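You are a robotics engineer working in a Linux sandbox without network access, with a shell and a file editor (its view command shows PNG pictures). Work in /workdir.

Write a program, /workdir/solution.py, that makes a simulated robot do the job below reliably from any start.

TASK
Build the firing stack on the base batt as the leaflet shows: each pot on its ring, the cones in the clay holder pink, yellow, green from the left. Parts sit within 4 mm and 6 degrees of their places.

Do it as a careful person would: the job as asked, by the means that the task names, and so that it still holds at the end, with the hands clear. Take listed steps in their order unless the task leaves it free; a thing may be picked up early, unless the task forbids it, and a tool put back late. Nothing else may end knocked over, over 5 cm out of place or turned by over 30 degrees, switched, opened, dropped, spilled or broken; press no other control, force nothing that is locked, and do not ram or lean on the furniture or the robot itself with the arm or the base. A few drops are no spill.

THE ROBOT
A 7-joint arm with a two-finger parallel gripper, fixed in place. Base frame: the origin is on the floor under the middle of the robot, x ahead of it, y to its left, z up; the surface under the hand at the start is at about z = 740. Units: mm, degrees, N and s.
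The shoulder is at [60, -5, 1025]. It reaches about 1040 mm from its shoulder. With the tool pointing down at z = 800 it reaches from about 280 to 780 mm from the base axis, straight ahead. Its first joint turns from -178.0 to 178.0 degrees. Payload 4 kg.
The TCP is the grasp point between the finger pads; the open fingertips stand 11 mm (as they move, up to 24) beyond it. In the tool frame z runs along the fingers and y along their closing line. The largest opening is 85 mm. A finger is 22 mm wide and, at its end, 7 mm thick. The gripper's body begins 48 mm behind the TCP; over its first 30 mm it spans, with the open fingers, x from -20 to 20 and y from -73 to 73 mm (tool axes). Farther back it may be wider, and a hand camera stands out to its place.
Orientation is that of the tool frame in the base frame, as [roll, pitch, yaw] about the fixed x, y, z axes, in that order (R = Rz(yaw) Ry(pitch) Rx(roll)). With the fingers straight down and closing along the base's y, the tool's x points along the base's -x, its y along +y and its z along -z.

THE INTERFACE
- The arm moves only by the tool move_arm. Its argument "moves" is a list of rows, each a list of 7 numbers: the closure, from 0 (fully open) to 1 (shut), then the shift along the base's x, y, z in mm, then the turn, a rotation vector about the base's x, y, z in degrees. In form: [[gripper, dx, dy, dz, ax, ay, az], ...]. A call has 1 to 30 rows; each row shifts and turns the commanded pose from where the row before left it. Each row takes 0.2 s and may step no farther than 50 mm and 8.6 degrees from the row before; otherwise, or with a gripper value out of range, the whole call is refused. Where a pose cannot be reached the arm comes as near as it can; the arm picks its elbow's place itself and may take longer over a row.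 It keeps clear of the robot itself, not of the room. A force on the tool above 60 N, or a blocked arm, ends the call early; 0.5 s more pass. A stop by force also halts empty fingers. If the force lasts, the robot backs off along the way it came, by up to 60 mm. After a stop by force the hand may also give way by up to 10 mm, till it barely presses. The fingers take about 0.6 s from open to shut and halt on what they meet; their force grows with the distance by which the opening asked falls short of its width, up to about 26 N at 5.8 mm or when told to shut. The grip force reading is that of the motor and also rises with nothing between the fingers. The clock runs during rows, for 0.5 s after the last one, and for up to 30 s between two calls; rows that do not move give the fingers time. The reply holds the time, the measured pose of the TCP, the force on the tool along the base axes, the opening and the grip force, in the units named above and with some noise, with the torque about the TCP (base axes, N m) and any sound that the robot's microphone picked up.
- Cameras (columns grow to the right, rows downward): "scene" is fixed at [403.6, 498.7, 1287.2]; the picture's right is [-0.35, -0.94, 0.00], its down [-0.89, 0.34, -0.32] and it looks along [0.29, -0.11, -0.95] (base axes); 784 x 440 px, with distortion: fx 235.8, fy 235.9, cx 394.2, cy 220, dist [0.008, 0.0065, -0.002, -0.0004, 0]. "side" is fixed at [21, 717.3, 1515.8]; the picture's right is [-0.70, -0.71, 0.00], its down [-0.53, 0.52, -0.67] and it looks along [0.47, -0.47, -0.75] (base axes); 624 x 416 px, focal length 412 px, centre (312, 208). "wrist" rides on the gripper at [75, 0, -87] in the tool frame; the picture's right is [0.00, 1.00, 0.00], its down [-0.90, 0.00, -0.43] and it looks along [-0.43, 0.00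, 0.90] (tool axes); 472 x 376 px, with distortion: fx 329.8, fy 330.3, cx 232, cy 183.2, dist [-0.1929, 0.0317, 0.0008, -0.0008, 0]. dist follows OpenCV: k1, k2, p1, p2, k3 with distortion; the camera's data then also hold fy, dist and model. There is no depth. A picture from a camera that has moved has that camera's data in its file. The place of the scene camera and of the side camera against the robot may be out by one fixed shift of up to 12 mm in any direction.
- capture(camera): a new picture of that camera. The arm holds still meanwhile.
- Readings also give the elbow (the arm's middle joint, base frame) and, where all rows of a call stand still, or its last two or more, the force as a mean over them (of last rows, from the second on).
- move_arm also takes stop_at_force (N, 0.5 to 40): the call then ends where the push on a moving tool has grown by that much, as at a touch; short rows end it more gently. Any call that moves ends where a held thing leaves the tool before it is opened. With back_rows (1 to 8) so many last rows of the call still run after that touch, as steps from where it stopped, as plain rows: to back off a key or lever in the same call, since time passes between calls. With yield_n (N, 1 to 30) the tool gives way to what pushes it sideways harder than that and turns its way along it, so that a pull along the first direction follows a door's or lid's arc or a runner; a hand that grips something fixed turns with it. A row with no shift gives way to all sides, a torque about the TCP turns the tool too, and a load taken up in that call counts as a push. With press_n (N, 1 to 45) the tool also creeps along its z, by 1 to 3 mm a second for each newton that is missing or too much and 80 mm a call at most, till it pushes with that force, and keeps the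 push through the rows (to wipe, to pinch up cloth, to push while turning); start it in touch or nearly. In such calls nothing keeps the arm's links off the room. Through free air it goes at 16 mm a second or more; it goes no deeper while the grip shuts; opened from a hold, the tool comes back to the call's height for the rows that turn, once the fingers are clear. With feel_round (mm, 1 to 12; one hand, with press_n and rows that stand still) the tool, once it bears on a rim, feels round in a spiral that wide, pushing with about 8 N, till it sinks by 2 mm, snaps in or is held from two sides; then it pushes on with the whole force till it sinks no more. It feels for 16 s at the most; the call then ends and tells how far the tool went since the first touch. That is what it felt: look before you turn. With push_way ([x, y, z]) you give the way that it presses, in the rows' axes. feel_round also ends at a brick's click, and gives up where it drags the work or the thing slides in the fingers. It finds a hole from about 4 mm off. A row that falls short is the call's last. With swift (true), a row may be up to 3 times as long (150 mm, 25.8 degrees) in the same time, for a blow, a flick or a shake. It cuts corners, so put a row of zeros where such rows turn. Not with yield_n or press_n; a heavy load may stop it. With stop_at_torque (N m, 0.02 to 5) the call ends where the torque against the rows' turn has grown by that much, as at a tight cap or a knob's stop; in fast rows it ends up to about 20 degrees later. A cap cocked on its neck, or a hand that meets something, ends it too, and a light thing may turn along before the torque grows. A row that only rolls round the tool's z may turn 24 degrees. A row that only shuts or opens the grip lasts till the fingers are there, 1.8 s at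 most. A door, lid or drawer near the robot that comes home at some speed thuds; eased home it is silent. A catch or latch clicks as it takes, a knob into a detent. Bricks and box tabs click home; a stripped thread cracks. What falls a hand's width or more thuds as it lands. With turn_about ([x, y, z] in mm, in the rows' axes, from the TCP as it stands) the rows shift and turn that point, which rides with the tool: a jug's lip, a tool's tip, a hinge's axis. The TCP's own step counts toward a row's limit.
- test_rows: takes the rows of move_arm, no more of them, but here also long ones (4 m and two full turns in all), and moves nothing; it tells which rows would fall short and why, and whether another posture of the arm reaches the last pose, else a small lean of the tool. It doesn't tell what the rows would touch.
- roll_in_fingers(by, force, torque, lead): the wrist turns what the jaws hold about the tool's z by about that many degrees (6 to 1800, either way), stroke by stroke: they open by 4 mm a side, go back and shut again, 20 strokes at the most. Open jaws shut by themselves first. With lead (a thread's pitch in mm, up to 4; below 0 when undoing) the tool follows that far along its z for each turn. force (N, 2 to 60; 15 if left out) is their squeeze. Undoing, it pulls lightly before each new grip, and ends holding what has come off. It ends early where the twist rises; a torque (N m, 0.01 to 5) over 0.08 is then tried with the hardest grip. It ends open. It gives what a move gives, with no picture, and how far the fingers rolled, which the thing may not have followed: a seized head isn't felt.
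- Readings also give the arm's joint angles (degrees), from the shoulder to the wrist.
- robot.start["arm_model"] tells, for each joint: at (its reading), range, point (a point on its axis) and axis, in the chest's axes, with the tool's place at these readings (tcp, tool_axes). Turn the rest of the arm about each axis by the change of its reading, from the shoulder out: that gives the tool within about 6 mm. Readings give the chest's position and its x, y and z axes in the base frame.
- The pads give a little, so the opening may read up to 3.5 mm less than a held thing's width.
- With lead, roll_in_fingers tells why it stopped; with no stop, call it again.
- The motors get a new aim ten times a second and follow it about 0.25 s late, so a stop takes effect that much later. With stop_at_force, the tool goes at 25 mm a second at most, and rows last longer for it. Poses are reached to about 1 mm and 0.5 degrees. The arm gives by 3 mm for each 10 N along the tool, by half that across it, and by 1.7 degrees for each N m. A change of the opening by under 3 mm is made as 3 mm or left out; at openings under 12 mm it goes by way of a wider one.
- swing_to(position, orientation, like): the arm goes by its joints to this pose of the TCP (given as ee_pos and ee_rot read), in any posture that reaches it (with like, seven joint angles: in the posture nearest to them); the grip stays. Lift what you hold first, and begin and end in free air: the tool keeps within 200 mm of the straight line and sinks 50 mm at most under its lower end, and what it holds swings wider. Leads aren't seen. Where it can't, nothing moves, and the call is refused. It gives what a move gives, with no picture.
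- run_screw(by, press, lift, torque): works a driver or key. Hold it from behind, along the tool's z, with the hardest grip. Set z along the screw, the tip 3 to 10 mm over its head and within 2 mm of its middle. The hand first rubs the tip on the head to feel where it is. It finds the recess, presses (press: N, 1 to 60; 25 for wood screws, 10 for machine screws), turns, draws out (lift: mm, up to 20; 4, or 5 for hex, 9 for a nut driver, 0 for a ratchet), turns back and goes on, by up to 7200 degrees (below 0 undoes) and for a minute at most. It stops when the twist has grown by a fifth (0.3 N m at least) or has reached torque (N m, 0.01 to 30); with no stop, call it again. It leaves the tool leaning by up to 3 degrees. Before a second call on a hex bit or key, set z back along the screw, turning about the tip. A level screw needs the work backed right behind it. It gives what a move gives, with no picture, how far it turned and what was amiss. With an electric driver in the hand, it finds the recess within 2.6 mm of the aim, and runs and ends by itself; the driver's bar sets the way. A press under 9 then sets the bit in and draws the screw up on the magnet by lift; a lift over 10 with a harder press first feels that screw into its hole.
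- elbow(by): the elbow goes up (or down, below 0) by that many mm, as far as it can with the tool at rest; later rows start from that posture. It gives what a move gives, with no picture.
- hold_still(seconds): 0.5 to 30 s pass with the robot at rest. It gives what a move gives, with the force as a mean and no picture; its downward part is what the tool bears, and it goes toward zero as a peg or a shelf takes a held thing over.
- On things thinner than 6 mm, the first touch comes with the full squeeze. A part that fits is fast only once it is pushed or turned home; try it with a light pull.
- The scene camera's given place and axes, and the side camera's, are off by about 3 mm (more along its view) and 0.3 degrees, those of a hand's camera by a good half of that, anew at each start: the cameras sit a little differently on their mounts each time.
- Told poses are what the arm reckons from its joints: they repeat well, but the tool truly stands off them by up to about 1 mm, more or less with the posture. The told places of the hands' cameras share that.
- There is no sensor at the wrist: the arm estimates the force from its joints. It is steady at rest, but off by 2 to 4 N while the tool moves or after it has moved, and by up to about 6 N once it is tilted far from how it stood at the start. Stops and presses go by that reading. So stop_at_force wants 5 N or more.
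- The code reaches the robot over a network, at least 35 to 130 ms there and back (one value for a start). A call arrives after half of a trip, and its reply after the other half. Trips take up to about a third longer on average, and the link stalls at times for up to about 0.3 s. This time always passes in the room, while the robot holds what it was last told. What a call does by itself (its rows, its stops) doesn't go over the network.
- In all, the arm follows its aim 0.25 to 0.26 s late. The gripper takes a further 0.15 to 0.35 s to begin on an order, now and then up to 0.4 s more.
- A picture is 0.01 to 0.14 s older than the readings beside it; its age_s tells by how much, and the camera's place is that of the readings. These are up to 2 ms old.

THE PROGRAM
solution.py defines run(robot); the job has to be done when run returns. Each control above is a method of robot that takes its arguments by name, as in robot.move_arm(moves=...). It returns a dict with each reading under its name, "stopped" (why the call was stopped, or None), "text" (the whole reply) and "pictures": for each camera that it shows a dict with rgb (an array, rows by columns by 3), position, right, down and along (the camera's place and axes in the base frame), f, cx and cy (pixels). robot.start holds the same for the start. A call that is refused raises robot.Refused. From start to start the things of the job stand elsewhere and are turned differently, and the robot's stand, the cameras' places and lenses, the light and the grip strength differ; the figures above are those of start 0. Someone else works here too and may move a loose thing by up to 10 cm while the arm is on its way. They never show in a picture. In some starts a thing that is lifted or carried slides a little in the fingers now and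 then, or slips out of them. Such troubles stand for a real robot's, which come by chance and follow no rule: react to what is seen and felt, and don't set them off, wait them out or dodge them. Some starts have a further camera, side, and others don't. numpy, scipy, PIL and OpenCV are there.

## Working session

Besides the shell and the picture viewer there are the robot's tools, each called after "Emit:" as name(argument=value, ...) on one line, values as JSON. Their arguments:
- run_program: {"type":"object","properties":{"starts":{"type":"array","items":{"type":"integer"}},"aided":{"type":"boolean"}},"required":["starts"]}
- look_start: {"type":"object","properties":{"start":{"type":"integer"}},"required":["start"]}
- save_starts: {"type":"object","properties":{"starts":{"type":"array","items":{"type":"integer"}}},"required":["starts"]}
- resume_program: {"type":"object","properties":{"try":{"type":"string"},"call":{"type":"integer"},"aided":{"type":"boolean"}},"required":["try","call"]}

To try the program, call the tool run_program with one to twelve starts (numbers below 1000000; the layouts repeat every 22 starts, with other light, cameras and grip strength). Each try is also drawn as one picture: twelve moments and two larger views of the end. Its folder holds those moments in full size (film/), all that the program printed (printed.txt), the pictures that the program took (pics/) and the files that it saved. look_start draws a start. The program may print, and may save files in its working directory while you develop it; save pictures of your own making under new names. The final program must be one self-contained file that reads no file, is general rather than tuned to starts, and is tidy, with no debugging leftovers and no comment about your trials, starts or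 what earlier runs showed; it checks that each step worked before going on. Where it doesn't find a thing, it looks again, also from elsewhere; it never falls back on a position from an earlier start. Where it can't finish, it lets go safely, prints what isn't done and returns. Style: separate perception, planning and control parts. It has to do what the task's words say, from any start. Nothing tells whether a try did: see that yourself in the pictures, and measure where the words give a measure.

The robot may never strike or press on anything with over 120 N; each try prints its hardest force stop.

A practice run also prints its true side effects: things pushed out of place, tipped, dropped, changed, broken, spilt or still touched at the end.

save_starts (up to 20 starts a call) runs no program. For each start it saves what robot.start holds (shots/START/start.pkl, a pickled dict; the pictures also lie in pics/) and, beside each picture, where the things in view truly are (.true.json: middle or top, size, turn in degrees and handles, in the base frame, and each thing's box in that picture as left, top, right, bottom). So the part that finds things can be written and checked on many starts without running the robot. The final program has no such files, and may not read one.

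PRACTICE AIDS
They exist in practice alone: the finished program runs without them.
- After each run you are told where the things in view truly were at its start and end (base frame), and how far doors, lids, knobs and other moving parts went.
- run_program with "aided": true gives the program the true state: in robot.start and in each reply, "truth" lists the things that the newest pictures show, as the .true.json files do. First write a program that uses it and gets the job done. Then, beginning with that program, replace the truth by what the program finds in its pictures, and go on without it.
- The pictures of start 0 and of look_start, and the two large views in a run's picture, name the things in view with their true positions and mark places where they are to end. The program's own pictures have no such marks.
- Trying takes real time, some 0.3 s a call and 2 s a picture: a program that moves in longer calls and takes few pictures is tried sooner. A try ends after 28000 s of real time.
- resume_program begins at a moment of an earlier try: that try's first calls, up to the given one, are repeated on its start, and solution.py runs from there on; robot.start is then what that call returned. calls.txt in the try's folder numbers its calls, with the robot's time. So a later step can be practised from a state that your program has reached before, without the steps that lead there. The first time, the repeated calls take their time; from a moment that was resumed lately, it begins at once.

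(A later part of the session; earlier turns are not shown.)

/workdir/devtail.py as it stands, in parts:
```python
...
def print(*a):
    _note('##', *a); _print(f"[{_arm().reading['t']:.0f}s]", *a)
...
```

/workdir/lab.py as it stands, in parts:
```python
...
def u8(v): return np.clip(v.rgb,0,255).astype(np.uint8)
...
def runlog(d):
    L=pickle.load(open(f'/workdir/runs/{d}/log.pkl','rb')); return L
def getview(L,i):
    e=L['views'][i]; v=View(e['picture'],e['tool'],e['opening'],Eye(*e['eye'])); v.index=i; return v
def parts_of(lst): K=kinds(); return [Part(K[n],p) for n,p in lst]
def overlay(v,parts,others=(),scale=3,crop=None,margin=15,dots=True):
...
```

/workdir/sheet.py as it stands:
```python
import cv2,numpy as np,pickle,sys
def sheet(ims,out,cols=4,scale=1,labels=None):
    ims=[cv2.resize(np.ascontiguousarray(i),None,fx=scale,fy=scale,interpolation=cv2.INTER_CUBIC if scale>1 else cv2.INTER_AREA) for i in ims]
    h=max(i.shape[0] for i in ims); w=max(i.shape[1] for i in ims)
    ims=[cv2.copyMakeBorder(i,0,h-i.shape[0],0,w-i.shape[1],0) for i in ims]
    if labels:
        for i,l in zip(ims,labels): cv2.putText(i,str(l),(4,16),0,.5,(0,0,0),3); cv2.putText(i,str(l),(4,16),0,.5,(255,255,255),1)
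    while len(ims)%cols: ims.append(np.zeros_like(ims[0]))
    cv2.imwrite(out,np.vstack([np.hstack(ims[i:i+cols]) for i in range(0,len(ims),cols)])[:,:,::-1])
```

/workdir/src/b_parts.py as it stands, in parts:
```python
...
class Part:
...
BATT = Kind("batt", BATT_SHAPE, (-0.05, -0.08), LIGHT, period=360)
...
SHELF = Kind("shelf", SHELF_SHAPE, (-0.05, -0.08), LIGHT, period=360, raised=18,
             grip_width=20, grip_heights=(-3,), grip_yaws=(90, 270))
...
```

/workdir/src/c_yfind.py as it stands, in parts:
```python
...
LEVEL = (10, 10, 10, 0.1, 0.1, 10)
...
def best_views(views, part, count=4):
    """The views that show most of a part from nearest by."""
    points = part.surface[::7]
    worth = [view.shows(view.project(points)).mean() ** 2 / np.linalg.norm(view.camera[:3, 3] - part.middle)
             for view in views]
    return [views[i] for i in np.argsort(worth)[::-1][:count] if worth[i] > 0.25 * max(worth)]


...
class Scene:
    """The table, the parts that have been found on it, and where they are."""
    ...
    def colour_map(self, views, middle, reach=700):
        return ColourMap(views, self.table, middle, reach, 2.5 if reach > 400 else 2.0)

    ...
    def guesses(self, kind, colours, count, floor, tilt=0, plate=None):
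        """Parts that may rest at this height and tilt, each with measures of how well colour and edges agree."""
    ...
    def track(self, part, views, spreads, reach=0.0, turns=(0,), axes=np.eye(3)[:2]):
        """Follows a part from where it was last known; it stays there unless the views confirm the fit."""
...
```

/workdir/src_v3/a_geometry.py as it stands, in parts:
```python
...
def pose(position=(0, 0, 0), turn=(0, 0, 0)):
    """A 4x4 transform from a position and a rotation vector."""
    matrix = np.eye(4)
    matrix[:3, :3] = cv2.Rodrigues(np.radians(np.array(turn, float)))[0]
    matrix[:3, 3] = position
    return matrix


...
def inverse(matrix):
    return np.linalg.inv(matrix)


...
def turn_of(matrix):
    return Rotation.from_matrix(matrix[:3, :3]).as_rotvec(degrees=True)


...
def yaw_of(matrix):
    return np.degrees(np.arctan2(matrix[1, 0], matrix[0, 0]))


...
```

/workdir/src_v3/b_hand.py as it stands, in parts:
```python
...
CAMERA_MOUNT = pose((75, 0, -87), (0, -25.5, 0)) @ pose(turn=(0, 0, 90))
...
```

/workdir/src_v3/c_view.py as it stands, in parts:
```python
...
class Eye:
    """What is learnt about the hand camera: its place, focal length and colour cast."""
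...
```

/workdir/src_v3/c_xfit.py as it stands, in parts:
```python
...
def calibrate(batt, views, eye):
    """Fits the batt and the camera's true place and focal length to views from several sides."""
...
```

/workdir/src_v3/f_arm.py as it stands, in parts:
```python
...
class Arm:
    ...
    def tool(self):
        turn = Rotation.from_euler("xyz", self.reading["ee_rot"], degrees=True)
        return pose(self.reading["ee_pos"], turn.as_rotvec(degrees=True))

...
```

Emit:
run_program(starts=[2200,2201,2202,2203,2204,2205,2206,2207,2208,2209,2210,2211], aided=true)

```text
start 2200: the program ran to its end; ended at 532 s after 360 calls; force stops 0; side effects: none; picture: runs/025_start2200/film.png
truly, at the start (base frame, mm): base batt middle [454.0, 137.0, 752.0], turned -179.0 degrees; tall kiln prop middle [385.0, 250.0, 787.0], turned 96.0 degrees; tall kiln prop middle [399.0, 419.0, 787.0], turned 133.0 degrees; tall kiln prop middle [331.0, 327.0, 787.0], turned 175.0 degrees; short kiln prop middle [683.0, 128.0, 773.0], turned -43.0 degrees; short kiln prop middle [369.0, -25.0, 773.0], turned -177.0 degrees; short kiln prop middle [297.0, -84.0, 773.0], turned -41.0 degrees; slotted shelf middle [534.0, 516.0, 762.0], turned -86.0 degrees; slotted shelf middle [565.0, -55.0, 762.0], turned -90.0 degrees; cone holder middle [598.0, 121.0, 747.0], turned -87.0 degrees; firing cone middle [654.0, 77.0, 769.0], turned -97.0 degrees; firing cone middle [565.0, 361.0, 769.0], turned -67.0 degrees; firing cone middle [706.0, 244.0, 769.0], turned 117.0 degrees; salt jar middle [451.0, 286.0, 761.0], turned -160.0 degrees; salt jar lid middle [326.0, 456.0, 753.0], turned -148.0 degrees; bud vase middle [406.0, -101.0, 773.0], turned 12.0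 degrees
truly, at the end (base frame, mm): base batt middle [455.0, 137.0, 752.0], turned -179.0 degrees; tall kiln prop middle [371.0, 192.0, 803.0], turned 96.0 degrees; tall kiln prop middle [537.0, 195.0, 803.0], turned 104.0 degrees; tall kiln prop middle [456.0, 79.0, 803.0], turned 131.0 degrees; short kiln prop middle [538.0, 194.0, 875.0], turned -27.0 degrees; short kiln prop middle [372.0, 192.0, 875.0], turned -146.0 degrees; short kiln prop middle [456.0, 79.0, 875.0], turned -40.0 degrees; slotted shelf middle [455.0, 136.0, 838.0], turned -179.0 degrees; slotted shelf middle [455.0, 135.0, 896.0], turned -180.0 degrees; cone holder middle [454.0, 186.0, 763.0], turned -179.0 degrees; firing cone middle [486.0, 191.0, 790.0], turned -60.0 degrees; firing cone middle [457.0, 191.0, 790.0], turned -59.0 degrees; firing cone middle [425.0, 186.0, 790.0], turned -179.0 degrees; salt jar middle [521.0, 113.0, 777.0], turned 171.0 degrees; salt jar lid middle [521.0, 114.0, 804.0], turned 168.0 degrees; bud vase middle [388.0, 111.0, 789.0], turned 43.0 degrees
[300s] yellow cone: out of place
[532s] The stack is built.

start 2201: the program ran to its end; ended at 593 s after 398 calls; force stops 0; side effects: none; picture: runs/025_start2201/film.png
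truly, at the start (base frame, mm): base batt middle [229.0, -507.0, 752.0], turned 170.0 degrees; tall kiln prop middle [442.0, -457.0, 787.0], turned 65.0 degrees; tall kiln prop middle [229.0, -354.0, 787.0], turned 24.0 degrees; tall kiln prop middle [279.0, -368.0, 787.0], turned 81.0 degrees; short kiln prop middle [406.0, -353.0, 773.0], turned -2.0 degrees; short kiln prop middle [-49.0, -387.0, 773.0], turned 56.0 degrees; short kiln prop middle [174.0, -360.0, 773.0], turned -17.0 degrees; slotted shelf middle [505.0, -615.0, 762.0], turned 180.0 degrees; slotted shelf middle [-5.0, -639.0, 762.0], turned 175.0 degrees; cone holder middle [177.0, -648.0, 747.0], turned 178.0 degrees; firing cone middle [283.0, -668.0, 769.0], turned 172.0 degrees; firing cone middle [379.0, -421.0, 769.0], turned -81.0 degrees; firing cone middle [323.0, -673.0, 769.0], turned 172.0 degrees; salt jar middle [472.0, -384.0, 761.0], turned 140.0 degrees; salt jar lid middle [598.0, -443.0, 753.0], turned 141.0 degrees; bud vase middle [-52.0, -490.0, 773.0], turned -161.0 degrees
truly, at the end (base frame, mm): base batt middle [229.0, -507.0, 752.0], turned 170.0 degrees; tall kiln prop middle [320.0, -464.0, 803.0], turned 56.0 degrees; tall kiln prop middle [157.0, -437.0, 803.0], turned 14.0 degrees; tall kiln prop middle [219.0, -564.0, 803.0], turned 71.0 degrees; short kiln prop middle [219.0, -565.0, 875.0], turned -27.0 degrees; short kiln prop middle [320.0, -465.0, 875.0], turned 106.0 degrees; short kiln prop middle [157.0, -437.0, 875.0], turned -27.0 degrees; slotted shelf middle [229.0, -508.0, 896.0], turned 170.0 degrees; slotted shelf middle [229.0, -508.0, 838.0], turned 170.0 degrees; cone holder middle [237.0, -459.0, 763.0], turned 170.0 degrees; firing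 cone middle [267.0, -465.0, 790.0], turned 171.0 degrees; firing cone middle [241.0, -455.0, 790.0], turned -70.0 degrees; firing cone middle [211.0, -450.0, 790.0], turned -70.0 degrees; salt jar middle [289.0, -543.0, 777.0], turned 115.0 degrees; salt jar lid middle [290.0, -543.0, 804.0], turned 116.0 degrees; bud vase middle [159.0, -519.0, 789.0], turned -134.0 degrees
[184s] vase: the vase slipped out of the fingers
[230s] vase: the vase slipped out of the fingers
[593s] The stack is built.

start 2202: the program ran to its end; ended at 572 s after 369 calls; force stops 0; side effects: none; picture: runs/025_start2202/film.png
truly, at the start (base frame, mm): base batt middle [555.0, -309.0, 752.0], turned -142.0 degrees; tall kiln prop middle [417.0, -272.0, 787.0], turned -147.0 degrees; tall kiln prop middle [662.0, -204.0, 787.0], turned -44.0 degrees; tall kiln prop middle [753.0, -13.0, 787.0], turned 98.0 degrees; short kiln prop middle [410.0, -416.0, 773.0], turned -77.0 degrees; short kiln prop middle [270.0, -442.0, 773.0], turned -31.0 degrees; short kiln prop middle [491.0, -192.0, 773.0], turned -121.0 degrees; slotted shelf middle [856.0, -135.0, 762.0], turned -139.0 degrees; slotted shelf middle [467.0, -561.0, 762.0], turned -140.0 degrees; cone holder middle [647.0, -496.0, 747.0], turned -40.0 degrees; firing cone middle [755.0, -428.0, 769.0], turned 25.0 degrees; firing cone middle [725.0, -260.0, 769.0], turned 147.0 degrees; firing cone middle [803.0, -364.0, 769.0], turned -121.0 degrees; salt jar middle [624.0, -114.0, 761.0], turned -132.0 degrees; salt jar lid middle [685.0, -58.0, 753.0], turned 65.0 degrees; bud vase middle [285.0, -610.0, 773.0], turned -134.0 degrees
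truly, at the end (base frame, mm): base batt middle [555.0, -309.0, 752.0], turned -142.0 degrees; tall kiln prop middle [454.0, -315.0, 803.0], turned -154.0 degrees; tall kiln prop middle [590.0, -355.0, 803.0], turned -66.0 degrees; tall kiln prop middle [585.0, -213.0, 803.0], turned 76.0 degrees; short kiln prop middle [591.0, -356.0, 875.0], turned -54.0 degrees; short kiln prop middle [586.0, -214.0, 875.0], turned 7.0 degrees; short kiln prop middle [454.0, -315.0, 875.0], turned -128.0 degrees; slotted shelf middle [555.0, -309.0, 896.0], turned -142.0 degrees; slotted shelf middle [555.0, -309.0, 838.0], turned -142.0 degrees; cone holder middle [525.0, -270.0, 763.0], turned -141.0 degrees; firing cone middle [544.0, -249.0, 790.0], turned 97.0 degrees; firing cone middle [524.0, -269.0, 790.0], turned -141.0 degrees; firing cone middle [500.0, -284.0, 790.0], turned -22.0 degrees; salt jar middle [623.0, -288.0, 777.0], turned -154.0 degrees; salt jar lid middle [623.0, -288.0, 804.0], turned 44.0 degrees; bud vase middle [517.0, -369.0, 789.0], turned -96.0 degrees
[213s] lid: the lid has moved
[572s] The stack is built.

start 2203: the program ran to its end; ended at 551 s after 365 calls; force stops 0; side effects: none; picture: runs/025_start2203/film.png
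truly, at the start (base frame, mm): base batt middle [468.0, -159.0, 752.0], turned -130.0 degrees; tall kiln prop middle [386.0, -30.0, 787.0], turned -138.0 degrees; tall kiln prop middle [667.0, 42.0, 787.0], turned 10.0 degrees; tall kiln prop middle [855.0, -4.0, 787.0], turned 115.0 degrees; short kiln prop middle [533.0, -394.0, 773.0], turned -4.0 degrees; short kiln prop middle [342.0, -281.0, 773.0], turned 108.0 degrees; short kiln prop middle [206.0, -363.0, 773.0], turned -57.0 degrees; slotted shelf middle [721.0, -77.0, 762.0], turned -135.0 degrees; slotted shelf middle [360.0, -455.0, 762.0], turned -117.0 degrees; cone holder middle [500.0, -325.0, 747.0], turned -131.0 degrees; firing cone middle [624.0, -329.0, 769.0], turned 2.0 degrees; firing cone middle [627.0, -209.0, 769.0], turned -137.0 degrees; firing cone middle [667.0, -263.0, 769.0], turned -72.0 degrees; salt jar middle [654.0, 145.0, 761.0], turned 119.0 degrees; salt jar lid middle [543.0, 93.0, 753.0], turned 150.0 degrees; bud vase middle [71.0, -448.0, 773.0], turned 112.0 degrees
truly, at the end (base frame, mm): base batt middle [469.0, -159.0, 752.0], turned -130.0 degrees; tall kiln prop middle [372.0, -185.0, 803.0], turned -163.0 degrees; tall kiln prop middle [513.0, -197.0, 803.0], turned -15.0 degrees; tall kiln prop middle [479.0, -59.0, 803.0], turned 165.0 degrees; short kiln prop middle [372.0, -186.0, 875.0], turned 1.0 degrees; short kiln prop middle [514.0, -197.0, 875.0], turned 128.0 degrees; short kiln prop middle [479.0, -60.0, 875.0], turned 8.0 degrees; slotted shelf middle [469.0, -160.0, 896.0], turned -130.0 degrees; slotted shelf middle [469.0, -159.0, 838.0], turned -130.0 degrees; cone holder middle [431.0, -127.0, 763.0], turned -130.0 degrees; firing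 cone middle [448.0, -99.0, 790.0], turned -10.0 degrees; firing cone middle [431.0, -127.0, 790.0], turned -130.0 degrees; firing cone middle [411.0, -145.0, 790.0], turned -10.0 degrees; salt jar middle [530.0, -124.0, 777.0], turned 94.0 degrees; salt jar lid middle [530.0, -124.0, 804.0], turned 125.0 degrees; bud vase middle [444.0, -225.0, 789.0], turned 160.0 degrees
[551s] The stack is built.

start 2204: the program ran to its end; ended at 530 s after 349 calls; force stops 0; side effects: none; picture: runs/025_start2204/film.png
truly, at the start (base frame, mm): base batt middle [459.0, 276.0, 752.0], turned -45.0 degrees; tall kiln prop middle [526.0, 109.0, 787.0], turned 139.0 degrees; tall kiln prop middle [121.0, 528.0, 787.0], turned -86.0 degrees; tall kiln prop middle [221.0, 312.0, 787.0], turned -62.0 degrees; short kiln prop middle [576.0, -17.0, 773.0], turned 14.0 degrees; short kiln prop middle [526.0, 40.0, 773.0], turned 96.0 degrees; short kiln prop middle [693.0, -82.0, 773.0], turned 111.0 degrees; slotted shelf middle [350.0, 496.0, 762.0], turned -46.0 degrees; slotted shelf middle [732.0, 148.0, 762.0], turned -46.0 degrees; cone holder middle [656.0, 300.0, 747.0], turned -98.0 degrees; firing cone middle [616.0, 378.0, 769.0], turned -171.0 degrees; firing cone middle [524.0, 504.0, 769.0], turned -70.0 degrees; firing cone middle [524.0, 386.0, 769.0], turned -43.0 degrees; salt jar middle [184.0, 390.0, 761.0], turned -119.0 degrees; salt jar lid middle [100.0, 457.0, 753.0], turned -51.0 degrees; bud vase middle [827.0, -41.0, 773.0], turned -95.0 degrees
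truly, at the end (base frame, mm): base batt middle [459.0, 276.0, 752.0], turned -45.0 degrees; tall kiln prop middle [360.0, 295.0, 803.0], turned 169.0 degrees; tall kiln prop middle [477.0, 177.0, 803.0], turned -146.0 degrees; tall kiln prop middle [500.0, 318.0, 803.0], turned -92.0 degrees; short kiln prop middle [361.0, 295.0, 875.0], turned 59.0 degrees; short kiln prop middle [477.0, 177.0, 875.0], turned 111.0 degrees; short kiln prop middle [500.0, 318.0, 875.0], turned 156.0 degrees; slotted shelf middle [459.0, 277.0, 896.0], turned -46.0 degrees; slotted shelf middle [459.0, 277.0, 838.0], turned -45.0 degrees; cone holder middle [426.0, 240.0, 763.0], turned -45.0 degrees; firing cone middle [404.0, 256.0, 790.0], turned -165.0 degrees; firing cone middle [426.0, 239.0, 790.0], turned -45.0 degrees; firing cone middle [447.0, 218.0, 790.0], turned -45.0 degrees; salt jar middle [430.0, 340.0, 777.0], turned -148.0 degrees; salt jar lid middle [430.0, 341.0, 804.0], turned -95.0 degrees; bud vase middle [522.0, 247.0, 789.0], turned -64.0 degrees
[530s] The stack is built.

start 2205: the program ran to its end; ended at 541 s after 365 calls; force stops 0; side effects: none; picture: runs/025_start2205/film.png
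truly, at the start (base frame, mm): base batt middle [286.0, -527.0, 752.0], turned -178.0 degrees; tall kiln prop middle [370.0, -748.0, 787.0], turned 138.0 degrees; tall kiln prop middle [270.0, -409.0, 787.0], turned 151.0 degrees; tall kiln prop middle [601.0, -463.0, 787.0], turned -137.0 degrees; short kiln prop middle [197.0, -408.0, 773.0], turned -93.0 degrees; short kiln prop middle [-14.0, -346.0, 773.0], turned -167.0 degrees; short kiln prop middle [38.0, -408.0, 773.0], turned -107.0 degrees; slotted shelf middle [603.0, -615.0, 762.0], turned -158.0 degrees; slotted shelf middle [41.0, -622.0, 762.0], turned 179.0 degrees; cone holder middle [209.0, -696.0, 747.0], turned -148.0 degrees; firing cone middle [315.0, -648.0, 769.0], turned 180.0 degrees; firing cone middle [446.0, -720.0, 769.0], turned -112.0 degrees; firing cone middle [355.0, -648.0, 769.0], turned 180.0 degrees; salt jar middle [731.0, -378.0, 761.0], turned -94.0 degrees; salt jar lid middle [675.0, -453.0, 753.0], turned -174.0 degrees; bud vase middle [132.0, -424.0, 773.0], turned -26.0 degrees
truly, at the end (base frame, mm): base batt middle [286.0, -527.0, 752.0], turned -178.0 degrees; tall kiln prop middle [367.0, -467.0, 803.0], turned 171.0 degrees; tall kiln prop middle [289.0, -586.0, 803.0], turned 138.0 degrees; tall kiln prop middle [202.0, -474.0, 803.0], turned -164.0 degrees; short kiln prop middle [367.0, -467.0, 875.0], turned -76.0 degrees; short kiln prop middle [289.0, -586.0, 875.0], turned -134.0 degrees; short kiln prop middle [202.0, -475.0, 875.0], turned -90.0 degrees; slotted shelf middle [287.0, -528.0, 896.0], turned -177.0 degrees; slotted shelf middle [287.0, -527.0, 838.0], turned -178.0 degrees; cone holder middle [284.0, -479.0, 763.0], turned -177.0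 degrees; firing cone middle [314.0, -477.0, 790.0], turned -177.0 degrees; firing cone middle [285.0, -478.0, 790.0], turned -178.0 degrees; firing cone middle [256.0, -475.0, 790.0], turned -57.0 degrees; salt jar middle [355.0, -549.0, 777.0], turned -122.0 degrees; salt jar lid middle [354.0, -548.0, 804.0], turned 158.0 degrees; bud vase middle [222.0, -554.0, 789.0], turned -23.0 degrees
[540s] The stack is built.

start 2206: the program ran to its end; ended at 519 s after 349 calls; force stops 0; side effects: none; picture: runs/025_start2206/film.png
truly, at the start (base frame, mm): base batt middle [520.0, -209.0, 752.0], turned -141.0 degrees; tall kiln prop middle [487.0, -55.0, 787.0], turned 41.0 degrees; tall kiln prop middle [676.0, 35.0, 787.0], turned -109.0 degrees; tall kiln prop middle [681.0, 114.0, 787.0], turned -78.0 degrees; short kiln prop middle [378.0, -178.0, 773.0], turned -180.0 degrees; short kiln prop middle [347.0, -260.0, 773.0], turned 60.0 degrees; short kiln prop middle [207.0, -304.0, 773.0], turned 158.0 degrees; slotted shelf middle [787.0, -72.0, 762.0], turned -148.0 degrees; slotted shelf middle [323.0, -471.0, 762.0], turned -137.0 degrees; cone holder middle [502.0, -414.0, 747.0], turned -131.0 degrees; firing cone middle [585.0, -383.0, 769.0], turned -71.0 degrees; firing cone middle [724.0, -318.0, 769.0], turned 50.0 degrees; firing cone middle [639.0, -400.0, 769.0], turned -170.0 degrees; salt jar middle [616.0, 63.0, 761.0], turned -135.0 degrees; salt jar lid middle [597.0, -53.0, 753.0], turned -135.0 degrees; bud vase middle [397.0, -314.0, 773.0], turned -135.0 degrees
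truly, at the end (base frame, mm): base batt middle [520.0, -209.0, 752.0], turned -141.0 degrees; tall kiln prop middle [419.0, -217.0, 803.0], turned 20.0 degrees; tall kiln prop middle [556.0, -254.0, 803.0], turned -145.0 degrees; tall kiln prop middle [550.0, -114.0, 803.0], turned -99.0 degrees; short kiln prop middle [549.0, -114.0, 875.0], turned -157.0 degrees; short kiln prop middle [420.0, -217.0, 875.0], turned 69.0 degrees; short kiln prop middle [557.0, -255.0, 875.0], turned -163.0 degrees; slotted shelf middle [520.0, -210.0, 896.0], turned -141.0 degrees; slotted shelf middle [520.0, -210.0, 838.0], turned -141.0 degrees; cone holder middle [489.0, -172.0, 763.0], turned -141.0 degrees; firing cone middle [512.0, -148.0, 790.0], turned -21.0 degrees; firing cone middle [485.0, -170.0, 790.0], turned 99.0 degrees; firing cone middle [466.0, -191.0, 790.0], turned -141.0 degrees; salt jar middle [588.0, -187.0, 777.0], turned -156.0 degrees; salt jar lid middle [588.0, -187.0, 804.0], turned -141.0 degrees; bud vase middle [483.0, -269.0, 789.0], turned -126.0 degrees
[519s] The stack is built.

start 2207: the program ran to its end; ended at 596 s after 399 calls; force stops 0; side effects: none; picture: runs/025_start2207/film.png
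truly, at the start (base frame, mm): base batt middle [487.0, -182.0, 752.0], turned -131.0 degrees; tall kiln prop middle [599.0, -66.0, 787.0], turned 49.0 degrees; tall kiln prop middle [510.0, 88.0, 787.0], turned -119.0 degrees; tall kiln prop middle [650.0, 242.0, 787.0], turned 37.0 degrees; short kiln prop middle [319.0, -241.0, 773.0], turned 23.0 degrees; short kiln prop middle [86.0, -387.0, 773.0], turned 10.0 degrees; short kiln prop middle [209.0, -304.0, 773.0], turned 15.0 degrees; slotted shelf middle [798.0, -26.0, 762.0], turned -122.0 degrees; slotted shelf middle [396.0, -435.0, 762.0], turned -143.0 degrees; cone holder middle [545.0, -348.0, 747.0], turned 149.0 degrees; firing cone middle [639.0, -212.0, 769.0], turned -140.0 degrees; firing cone middle [608.0, -306.0, 769.0], turned 156.0 degrees; firing cone middle [688.0, -276.0, 769.0], turned -77.0 degrees; salt jar middle [771.0, 186.0, 761.0], turned -127.0 degrees; salt jar lid middle [697.0, 77.0, 753.0], turned 127.0 degrees; bud vase middle [265.0, -369.0, 773.0], turned -107.0 degrees
truly, at the end (base frame, mm): base batt middle [487.0, -182.0, 752.0], turned -131.0 degrees; tall kiln prop middle [499.0, -82.0, 803.0], turned 53.0 degrees; tall kiln prop middle [390.0, -207.0, 803.0], turned -161.0 degrees; tall kiln prop middle [530.0, -220.0, 803.0], turned -80.0 degrees; short kiln prop middle [531.0, -221.0, 875.0], turned 42.0 degrees; short kiln prop middle [500.0, -82.0, 875.0], turned 89.0 degrees; short kiln prop middle [390.0, -207.0, 875.0], turned 49.0 degrees; slotted shelf middle [489.0, -183.0, 896.0], turned -131.0 degrees; slotted shelf middle [487.0, -183.0, 838.0], turned -131.0 degrees; cone holder middle [451.0, -150.0, 763.0], turned -131.0 degrees; firing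 cone middle [471.0, -127.0, 790.0], turned -131.0 degrees; firing cone middle [447.0, -149.0, 790.0], turned 109.0 degrees; firing cone middle [430.0, -168.0, 790.0], turned -11.0 degrees; salt jar middle [550.0, -148.0, 777.0], turned -153.0 degrees; salt jar lid middle [550.0, -148.0, 804.0], turned 101.0 degrees; bud vase middle [462.0, -247.0, 789.0], turned -73.0 degrees
[288s] back tall prop: the tall prop slipped out of the fingers
[596s] The stack is built.

start 2208: the program ran to its end; ended at 517 s after 353 calls; force stops 0; side effects: none; picture: runs/025_start2208/film.png
truly, at the start (base frame, mm): base batt middle [479.0, -242.0, 752.0], turned -138.0 degrees; tall kiln prop middle [814.0, 105.0, 787.0], turned -153.0 degrees; tall kiln prop middle [426.0, -86.0, 787.0], turned -92.0 degrees; tall kiln prop middle [554.0, 13.0, 787.0], turned 51.0 degrees; short kiln prop middle [391.0, -138.0, 773.0], turned 83.0 degrees; short kiln prop middle [368.0, -329.0, 773.0], turned 134.0 degrees; short kiln prop middle [332.0, -191.0, 773.0], turned -47.0 degrees; slotted shelf middle [774.0, -87.0, 762.0], turned -134.0 degrees; slotted shelf middle [413.0, -511.0, 762.0], turned -124.0 degrees; cone holder middle [583.0, -411.0, 747.0], turned 64.0 degrees; firing cone middle [525.0, -357.0, 769.0], turned -26.0 degrees; firing cone middle [715.0, -218.0, 769.0], turned -112.0 degrees; firing cone middle [801.0, -219.0, 769.0], turned -43.0 degrees; salt jar middle [685.0, 66.0, 761.0], turned -174.0 degrees; salt jar lid middle [489.0, -33.0, 753.0], turned 30.0 degrees; bud vase middle [197.0, -430.0, 773.0], turned 84.0 degrees
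truly, at the end (base frame, mm): base batt middle [479.0, -242.0, 752.0], turned -138.0 degrees; tall kiln prop middle [503.0, -145.0, 803.0], turned -171.0 degrees; tall kiln prop middle [518.0, -285.0, 803.0], turned -110.0 degrees; tall kiln prop middle [379.0, -255.0, 803.0], turned 17.0 degrees; short kiln prop middle [504.0, -144.0, 875.0], turned 95.0 degrees; short kiln prop middle [379.0, -255.0, 875.0], turned 130.0 degrees; short kiln prop middle [518.0, -285.0, 875.0], turned -50.0 degrees; slotted shelf middle [480.0, -242.0, 896.0], turned -138.0 degrees; slotted shelf middle [480.0, -243.0, 838.0], turned -138.0 degrees; cone holder middle [447.0, -205.0, 763.0], turned -138.0 degrees; firing cone middle [469.0, -180.0, 790.0], turned -18.0 degrees; firing cone middle [447.0, -205.0, 790.0], turned -138.0 degrees; firing cone middle [424.0, -224.0, 790.0], turned -139.0 degrees; salt jar middle [544.0, -216.0, 777.0], turned 159.0 degrees; salt jar lid middle [545.0, -216.0, 804.0], turned 12.0 degrees; bud vase middle [446.0, -304.0, 789.0], turned 112.0 degrees
[517s] The stack is built.

start 2209: the program ran to its end; ended at 516 s after 347 calls; force stops 0; side effects: none; picture: runs/025_start2209/film.png
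truly, at the start (base frame, mm): base batt middle [262.0, -516.0, 752.0], turned -172.0 degrees; tall kiln prop middle [149.0, -390.0, 787.0], turned 153.0 degrees; tall kiln prop middle [547.0, -412.0, 787.0], turned -63.0 degrees; tall kiln prop middle [509.0, -354.0, 787.0], turned -71.0 degrees; short kiln prop middle [32.0, -389.0, 773.0], turned 149.0 degrees; short kiln prop middle [99.0, -442.0, 773.0], turned -62.0 degrees; short kiln prop middle [44.0, -484.0, 773.0], turned -178.0 degrees; slotted shelf middle [526.0, -587.0, 762.0], turned 159.0 degrees; slotted shelf middle [-5.0, -615.0, 762.0], turned 180.0 degrees; cone holder middle [137.0, -715.0, 747.0], turned 21.0 degrees; firing cone middle [262.0, -735.0, 769.0], turned -142.0 degrees; firing cone middle [453.0, -732.0, 769.0], turned 63.0 degrees; firing cone middle [286.0, -668.0, 769.0], turned -167.0 degrees; salt jar middle [617.0, -410.0, 761.0], turned -100.0 degrees; salt jar lid middle [214.0, -376.0, 753.0], turned -14.0 degrees; bud vase middle [-172.0, -421.0, 773.0], turned -86.0 degrees
truly, at the end (base frame, mm): base batt middle [262.0, -516.0, 752.0], turned -172.0 degrees; tall kiln prop middle [270.0, -573.0, 803.0], turned 161.0 degrees; tall kiln prop middle [173.0, -471.0, 803.0], turned -101.0 degrees; tall kiln prop middle [337.0, -449.0, 803.0], turned -93.0 degrees; short kiln prop middle [270.0, -574.0, 875.0], turned 171.0 degrees; short kiln prop middle [337.0, -450.0, 875.0], turned -40.0 degrees; short kiln prop middle [172.0, -471.0, 875.0], turned -156.0 degrees; slotted shelf middle [261.0, -517.0, 896.0], turned -172.0 degrees; slotted shelf middle [262.0, -517.0, 838.0], turned -173.0 degrees; cone holder middle [254.0, -468.0, 763.0], turned -172.0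 degrees; firing cone middle [283.0, -464.0, 790.0], turned -172.0 degrees; firing cone middle [253.0, -467.0, 790.0], turned -172.0 degrees; firing cone middle [226.0, -468.0, 790.0], turned -52.0 degrees; salt jar middle [330.0, -532.0, 777.0], turned -123.0 degrees; salt jar lid middle [331.0, -531.0, 804.0], turned -6.0 degrees; bud vase middle [199.0, -549.0, 789.0], turned -49.0 degrees
[516s] The stack is built.

start 2210: the program ran to its end; ended at 515 s after 349 calls; force stops 0; side effects: none; picture: runs/025_start2210/film.png
truly, at the start (base frame, mm): base batt middle [262.0, -435.0, 752.0], turned -180.0 degrees; tall kiln prop middle [639.0, -322.0, 787.0], turned 39.0 degrees; tall kiln prop middle [651.0, -386.0, 787.0], turned 103.0 degrees; tall kiln prop middle [295.0, -324.0, 787.0], turned -84.0 degrees; short kiln prop middle [224.0, -307.0, 773.0], turned -176.0 degrees; short kiln prop middle [-67.0, -401.0, 773.0], turned 64.0 degrees; short kiln prop middle [175.0, -309.0, 773.0], turned -26.0 degrees; slotted shelf middle [584.0, -573.0, 762.0], turned -178.0 degrees; slotted shelf middle [13.0, -576.0, 762.0], turned 178.0 degrees; cone holder middle [205.0, -644.0, 747.0], turned -145.0 degrees; firing cone middle [238.0, -567.0, 769.0], turned -49.0 degrees; firing cone middle [296.0, -652.0, 769.0], turned 143.0 degrees; firing cone middle [431.0, -676.0, 769.0], turned 71.0 degrees; salt jar middle [448.0, -440.0, 761.0], turned -19.0 degrees; salt jar lid middle [578.0, -441.0, 753.0], turned -25.0 degrees; bud vase middle [-158.0, -412.0, 773.0], turned 129.0 degrees
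truly, at the end (base frame, mm): base batt middle [262.0, -435.0, 752.0], turned -180.0 degrees; tall kiln prop middle [344.0, -378.0, 803.0], turned 9.0 degrees; tall kiln prop middle [179.0, -379.0, 803.0], turned 58.0 degrees; tall kiln prop middle [262.0, -493.0, 803.0], turned -99.0 degrees; short kiln prop middle [179.0, -378.0, 875.0], turned 169.0 degrees; short kiln prop middle [345.0, -379.0, 875.0], turned 124.0 degrees; short kiln prop middle [262.0, -493.0, 875.0], turned -26.0 degrees; slotted shelf middle [262.0, -435.0, 896.0], turned -180.0 degrees; slotted shelf middle [262.0, -435.0, 838.0], turned -180.0 degrees; cone holder middle [263.0, -387.0, 763.0], turned -180.0 degrees; firing cone middle [295.0, -382.0, 790.0], turned -60.0 degrees; firing cone middle [263.0, -387.0, 790.0], turned -180.0 degrees; firing cone middle [232.0, -386.0, 790.0], turned -180.0 degrees; salt jar middle [328.0, -459.0, 777.0], turned -34.0 degrees; salt jar lid middle [328.0, -459.0, 804.0], turned -40.0 degrees; bud vase middle [196.0, -459.0, 789.0], turned 175.0 degrees
[514s] The stack is built.

start 2211: the program ran to its end; ended at 154 s after 98 calls; force stops 0; side effects: none; picture: runs/025_start2211/film.png
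truly, at the start (base frame, mm): base batt middle [473.0, -8.0, 752.0], turned -1.0 degrees; tall kiln prop middle [365.0, 302.0, 787.0], turned 161.0 degrees; tall kiln prop middle [547.0, 400.0, 787.0], turned -34.0 degrees; tall kiln prop middle [358.0, 152.0, 787.0], turned -119.0 degrees; short kiln prop middle [493.0, -122.0, 773.0], turned 112.0 degrees; short kiln prop middle [369.0, -189.0, 773.0], turned -168.0 degrees; short kiln prop middle [524.0, -191.0, 773.0], turned 27.0 degrees; slotted shelf middle [625.0, 216.0, 762.0], turned -89.0 degrees; slotted shelf middle [633.0, -342.0, 762.0], turned -91.0 degrees; cone holder middle [663.0, -132.0, 747.0], turned -109.0 degrees; firing cone middle [732.0, -69.0, 769.0], turned 86.0 degrees; firing cone middle [734.0, -10.0, 769.0], turned 142.0 degrees; firing cone middle [734.0, 102.0, 769.0], turned 9.0 degrees; salt jar middle [460.0, 293.0, 761.0], turned -151.0 degrees; salt jar lid middle [412.0, 418.0, 753.0], turned -19.0 degrees; bud vase middle [448.0, -438.0, 773.0], turned 131.0 degrees
truly, at the end (base frame, mm): base batt middle [473.0, -8.0, 752.0], turned -1.0 degrees; tall kiln prop middle [365.0, 302.0, 787.0], turned 161.0 degrees; tall kiln prop middle [547.0, 400.0, 787.0], turned -34.0 degrees; tall kiln prop middle [358.0, 152.0, 787.0], turned -119.0 degrees; short kiln prop middle [493.0, -122.0, 773.0], turned 112.0 degrees; short kiln prop middle [369.0, -189.0, 773.0], turned -168.0 degrees; short kiln prop middle [524.0, -191.0, 773.0], turned 27.0 degrees; slotted shelf middle [625.0, 216.0, 762.0], turned -89.0 degrees; slotted shelf middle [633.0, -342.0, 762.0], turned -91.0 degrees; cone holder middle [663.0, -132.0, 747.0], turned -109.0 degrees; firing cone middle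 [732.0, -69.0, 769.0], turned 86.0 degrees; firing cone middle [734.0, -10.0, 769.0], turned 142.0 degrees; firing cone middle [734.0, 102.0, 769.0], turned 9.0 degrees; salt jar middle [460.0, 293.0, 761.0], turned -151.0 degrees; salt jar lid middle [412.0, 418.0, 753.0], turned -19.0 degrees; bud vase middle [448.0, -438.0, 773.0], turned 131.0 degrees
[154s] the batt was not found
[154s] Not done: holder, pink cone, yellow cone, green cone, jar, vase, lid, left tall prop, right tall prop, back tall prop, lower shelf, dish, cup, bowl, left short prop, right short prop, back short prop, top shelf.
```

```bash
cd /workdir; python3 ev.py 025; cat runs/025_start2211/notes.txt | cut -c1-200; cat > t30.py <<'PY'
from lab import *
L=runlog('025_start2211'); print(len(L['views']),[(i,v['by'][:2],round(v['eye'][2],2)) for i,v in enumerate(L['views'])])
V=[getview(L,i) for i in range(min(12,len(L['views'])))]
ims=[cv2.resize(u8(v),None,fx=.6,fy=.6) for v in V]
while len(ims)%4: ims.append(ims[0]*0)
cv2.imwrite('v/a.png',np.vstack([np.hstack(ims[i:i+4]) for i in range(0,len(ims),4)])[...,::-1])
PY
python3 t30.py
```

```text
025_start2200 15 slottshel1[0. 2. 0.] shortprop0[-1.   1.5  0. ] budvase0[1.2 0.6 0. ] yaw 1.0 tilt 0.0
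025_start2201 15 firincone0[-0.1  1.6  0. ] tallprop0[ 0.8 -1.1  0. ] saltjar0[0.9 0.8 0. ] yaw 1.0 tilt 0.0
025_start2202 15 shortprop2[0.6 1.2 0. ] shortprop0[0.1 1.2 0. ] saltjar0[-0.3  1.1  0. ] yaw 1.0 tilt 0.0
025_start2203 15 shortprop0[0.7 1.  0. ] firincone2[-1.1  0.2  0. ] budvase0[ 0.4 -0.9  0. ] yaw 0.0 tilt 0.0
025_start2204 15 firincone0[2.9 0.6 0. ] firincone1[2.8 0.1 0. ] firincone2[2.5 0.1 0. ] yaw 1.0 tilt 0.0
025_start2205 15 shortprop1[-0.9  2.1  0. ] saltjar0[-2.   0.2  0. ] tallprop2[-0.9  1.1  0. ] yaw 1.0 tilt 0.0
025_start2206 15 tallprop0[-0.1  2.1  0. ] firincone2[0.6 1.6 0. ] saltjar0[-0.5  1.5  0. ] yaw 0.0 tilt 0.0
025_start2207 15 slottshel1[-0.6  2.2  0. ] firincone1[-1.   1.8  0. ] firincone0[-1.   1.4  0. ] yaw 0.0 tilt 0.0
025_start2208 15 firincone0[-1.7  0.9  0. ] shortprop0[-1.2  0.9  0. ] slottshel0[-0.1  1.4  0. ] yaw 1.0 tilt 0.0
025_start2209 15 firincone0[2. 1. 0.] shortprop0[-0.5  2.1  0. ] firincone1[ 2.1 -0.2  0. ] yaw 1.0 tilt 0.0
025_start2210 15 firincone1[-1.   1.6  0. ] conehold0[-1.   1.2  0. ] tallprop0[1. 0. 0.] yaw 0.0 tilt 0.0
025_start2211 9 budvase0[ -83.7 -454.6  -16. ] saltlid0[ -2.2 400.7 -51. ] slottshel0[ 165.8 -331.2  -76. ] yaw 108.0 tilt 0.0
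  50.2 v14    track find_batt batt LOST s0.33 d (0.0 0.0 0.0) (0.0 -0.0 -0.0)
 103.5 v31    track find_batt batt LOST s0.31 d (0.0 0.0 0.0) (-0.0 -0.0 -0.0)
 154.3 v48    track find_batt batt LOST s0.29 d (0.0 0.0 0.0) (0.0 -0.0 0.0)
 154.3 v48  ## the batt was not found
 154.3 v48  ## Not done: holder, pink cone, yellow cone, green cone, jar, vase, lid, left tall prop, right tall prop, back tall prop, lower shelf, dish, cup, bowl, left short prop, right short prop, b
49 [(0, 'sw', 0.3), (1, 'sw', 0.33), (2, 'sw', 0.33), (3, 'sw', 0.33), (4, 'sw', 0.33), (5, 'sw', 0.33), (6, 'sw', 0.33), (7, 'sw', 0.33), (8, 'sw', 0.33), (9, 'sw', 0.33), (10, 'sw', 0.33), (11, 'sw', 0.33), (12, 'lo', 0.33), (13, 'lo', 0.33), (14, 'lo', 0.33), (15, 'sw', 0.33), (16, 'sw', 0.32), (17, 'sw', 0.32), (18, 'sw', 0.32), (19, 'sw', 0.32), (20, 'sw', 0.33), (21, 'sw', 0.33), (22, 'sw', 0.33), (23, 'sw', 0.33), (24, 'sw', 0.33), (25, 'sw', 0.33), (26, 'sw', 0.33), (27, 'sw', 0.33), (28, 'sw', 0.33), (29, 'lo', 0.33), (30, 'lo', 0.33), (31, 'lo', 0.33), (32, 'sw', 0.33), (33, 'sw', 0.33), (34, 'sw', 0.33), (35, 'sw', 0.33), (36, 'sw', 0.33), (37, 'sw', 0.33), (38, 'sw', 0.33), (39, 'sw', 0.33), (40, 'sw', 0.33), (41, 'sw', 0.33), (42, 'sw', 0.33), (43, 'sw', 0.33), (44, 'sw', 0.33), (45, 'sw', 0.33), (46, 'lo', 0.33), (47, 'lo', 0.33), (48, 'lo', 0.33)]
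```

View /workdir/v/a.png

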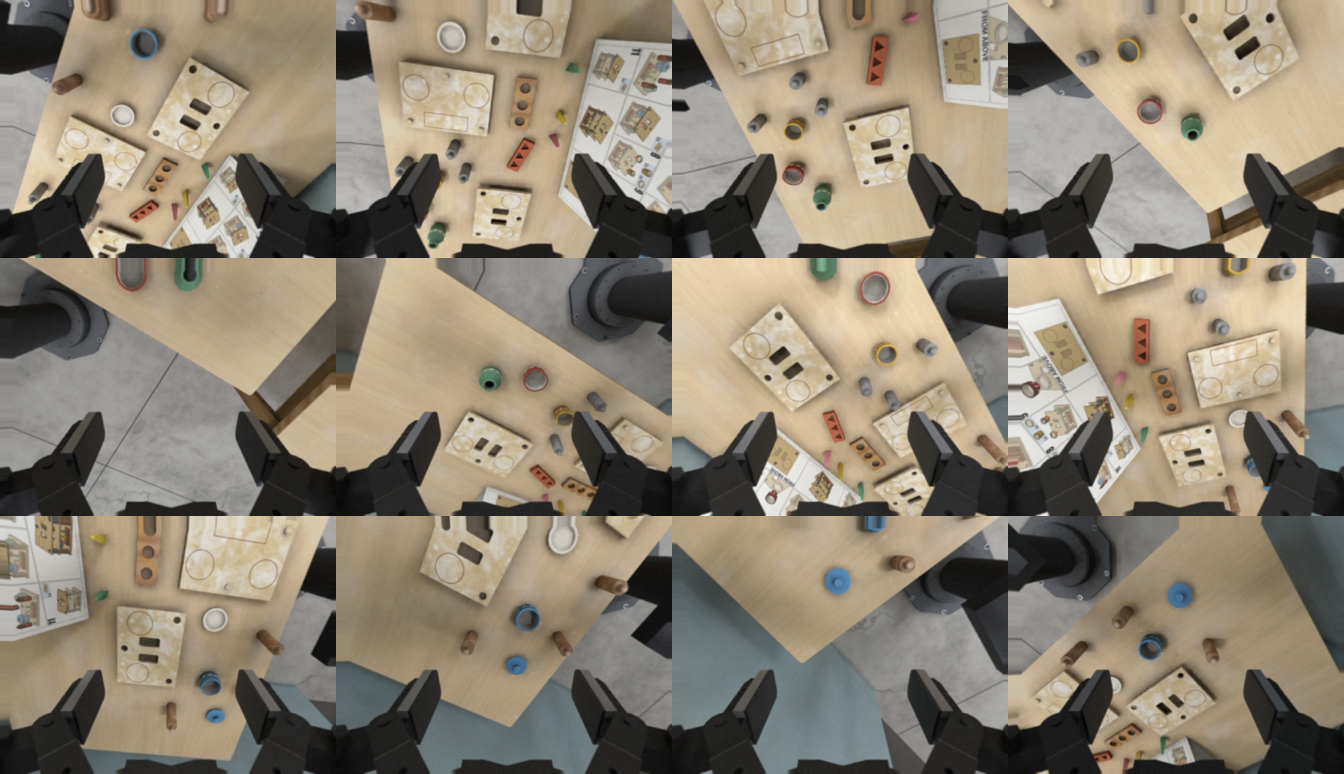

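```bash
cd /workdir; cat > t30.py <<'PY'
from lab import *
L=runlog('025_start2211')
for i in (12,29,46): print([(n,p[:3,3].round(1),round(yaw_of(p),1)) for n,p in L['views'][i]['parts']])
V=[getview(L,i) for i in (12,13,14)]
P=parts_of(L['views'][12]['parts'])
cv2.imwrite('v/a.png',np.hstack([cv2.resize(overlay(v,P,P,2,crop='all'),None,fx=.5,fy=.5,interpolation=cv2.INTER_AREA) for v in V])[...,::-1])
S=Scene(); S.eye=V[0].eye
W=[getview(L,i) for i in range(12)]
C=S.colour_map(W,np.mean([v.tool[:3, 3] for v in W], 0))
for k in (SHELF,BATT):
    for c,s,p in S.guesses(k,C,6,S.table+k.raised): print(k.name,round(c,2),round(s,2),p.pose[:3,3].round(),round(yaw_of(p.pose)))
PY
python3 t30.py
```

```text
[('batt', array([620.4, 217.7, 739.8]), np.float64(-88.6))]
[('batt', array([474.8,  -8.6, 739.9]), np.float64(-0.2))]
[('batt', array([622.4, 217.4, 739.5]), np.float64(-88.6))]
shelf 0.43 0.28 [ 626. -341.  758.] -90
shelf 0.4 0.19 [475.  -3. 758.] 2
shelf 0.39 0.27 [622. 220. 758.] -89
shelf 0.22 0.11 [540. 163. 758.] -169
shelf 0.22 0.11 [710. 258. 758.] 8
shelf 0.19 0.11 [551.  95. 758.] 8
batt 0.49 0.31 [474. -11. 740.] 0
batt 0.46 0.28 [ 634. -338.  740.] -93
batt 0.43 0.39 [620. 218. 740.] -89
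batt 0.27 0.13 [545. 186. 740.] 5
batt 0.26 0.14 [ 636. -422.  740.] 90
batt 0.25 0.15 [567.   1. 740.] -178
```

View /workdir/v/a.png

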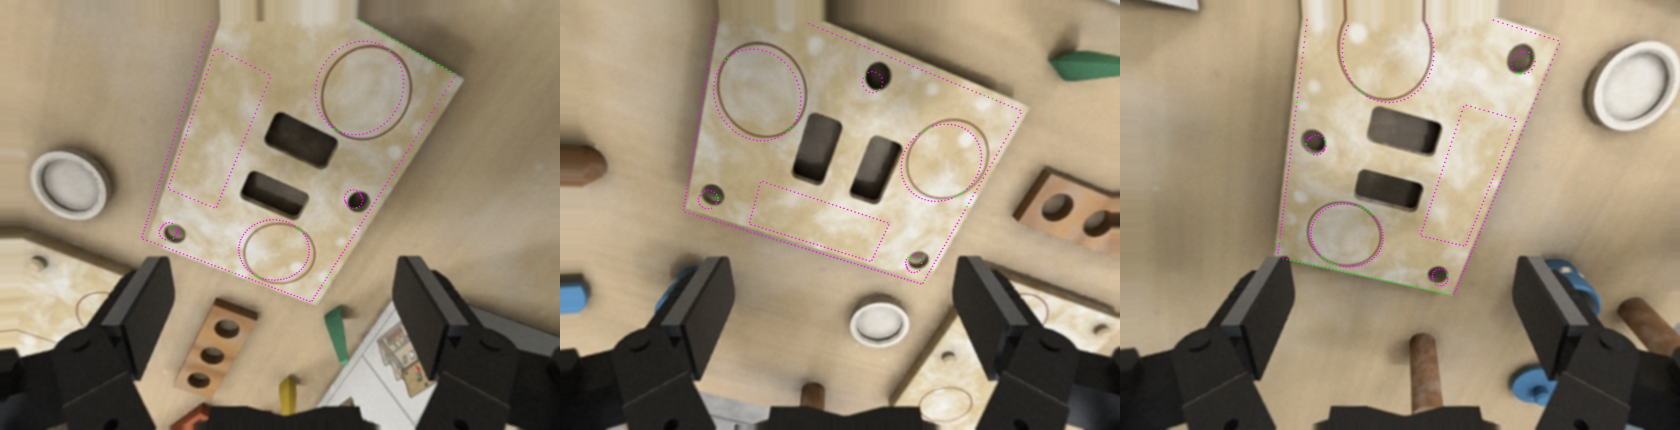

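```bash
cd /workdir; cat > t31.py <<'PY'
from lab import *
L=runlog('025_start2211')
eye=Eye(*L['views'][29]['eye'])
def gv(i):
    v=getview(L,i); v.eye=eye; return v
V=[gv(i) for i in (29,30,31)]; W=[gv(i) for i in range(15,29)]
b=parts_of(L['views'][29]['parts'])[0]
S=Scene(); S.eye=eye; S.parts=[b]
for v in V:
    q=Part(BATT,b.pose); print(S.track(q,[v],LEVEL,5),q.pose[:3,3],yaw_of(q.pose))
calibrate(b,V+best_views(W,b),eye)
D=inverse(CAMERA_MOUNT)@eye.mount; print(D[:3,3],turn_of(D),eye.zoom,b.pose[:3,3],yaw_of(b.pose)); print(S.track(b,V,LEVEL))
cv2.imwrite('v/a.png',np.hstack([cv2.resize(overlay(v,[b],[b],2,crop='all'),None,fx=.5,fy=.5,interpolation=cv2.INTER_AREA) for v in V])[...,::-1])
print({k:v for k,v in L['views'][0]['picture'].items() if k!='rgb'})
import re
for d in sorted(glob.glob('runs/025*')+glob.glob('runs/015*')):
    M=runlog(d[5:]); m,z,w=M['views'][-1]['eye']; D=inverse(CAMERA_MOUNT)@m
    print(d[5:],D[:3,3],turn_of(D),round(z,4),[round(t['support'],2) for t in M['tracks'] if t['by']=='find_batt'])
PY
python3 t31.py
```

```text
0.35616334488646373 [474.13  -6.87 739.21] -0.21594282047102625
0.27170864361217567 [474.85  -8.64 739.86] -0.19670904419163981
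0.277822963310941 [474.85  -8.64 739.86] -0.19670904419163981
[-0.27  2.93 -6.37] [-0.08 -0.31  0.34] 0.9970595136174175 [471.79  -7.3  738.88] -0.649733626583802
0.8637871091849856
{'position': array([ 492.4,  331.2, 1176.3]), 'right': array([ 0.87,  0.49, -0.  ]), 'down': array([ 0.45, -0.78,  0.43]), 'along': array([ 0.21, -0.38, -0.9 ]), 'f': 329.8, 'cx': 232.0, 'cy': 183.2, 'fy': 330.3, 'dist': array([-0.19,  0.03,  0.  , -0.  ,  0.  ]), 'model': 'radial', 'age_s': 0.05}
015_start1 [-1.62 -0.05 -3.35] [0.01 0.13 0.09] 0.9957 [0.35]
015_start12 [-0.5   0.8   0.67] [0.08 0.24 0.02] 0.9938 [0.75]
015_start13 [ 1.3   0.42 -1.72] [ 0.11 -0.03 -0.15] 0.9935 [0.43]
015_start14 [ 0.84  1.2  -0.59] [ 0.14  0.1  -0.28] 0.9937 [0.54]
015_start15 [ 1.    0.23 -1.27] [ 0.26  0.13 -0.01] 0.9947 [0.46]
015_start16 [-1.41  0.82 -2.6 ] [ 0.07  0.06 -0.04] 0.9939 [0.42]
015_start17 [ 0.23  2.11 -1.95] [0.16 0.01 0.06] 0.9951 [0.85]
015_start18 [-0.6  -0.06  0.24] [-0.15 -0.04  0.03] 0.9933 [0.56]
015_start19 [-0.74  0.76  0.02] [-0.04  0.1  -0.2 ] 0.9938 [0.74]
015_start9 [ 1.17  1.49 -0.17] [ 0.21 -0.11  0.22] 0.9929 [0.57]
025_start2200 [ 0.4   1.01 -1.21] [0.04 0.03 0.1 ] 0.997 [0.72]
025_start2201 [0.03 0.42 0.91] [ 0.28 -0.08  0.15] 0.9944 [0.66]
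025_start2202 [-1.81  1.01  0.68] [0.16 0.05 0.12] 0.9935 [0.48]
025_start2203 [-0.1   2.7  -4.04] [0.01 0.16 0.02] 0.9944 [0.73]
025_start2204 [-0.23  0.67 -1.01] [ 0.09  0.19 -0.05] 0.9961 [0.63]
025_start2205 [-1.28  2.46 -0.52] [ 0.06  0.07 -0.23] 0.9954 [0.45]
025_start2206 [ 1.51  2.89 -2.21] [ 0.07  0.03 -0.01] 0.9943 [0.4]
025_start2207 [ 0.82  0.99 -1.64] [0.18 0.02 0.06] 0.9942 [0.48]
025_start2208 [-1.88  0.9  -0.07] [ 0.21 -0.04  0.15] 0.9944 [0.4]
025_start2209 [0.47 0.36 0.82] [ 0.31 -0.14 -0.13] 0.9937 [0.57]
025_start2210 [-1.27 -0.17  0.82] [-0.18 -0.01 -0.02] 0.9956 [0.54]
025_start2211 [ 0. -0.  0.] [-0. -0.  0.] 1.0 [0.33, 0.31, 0.29]
```

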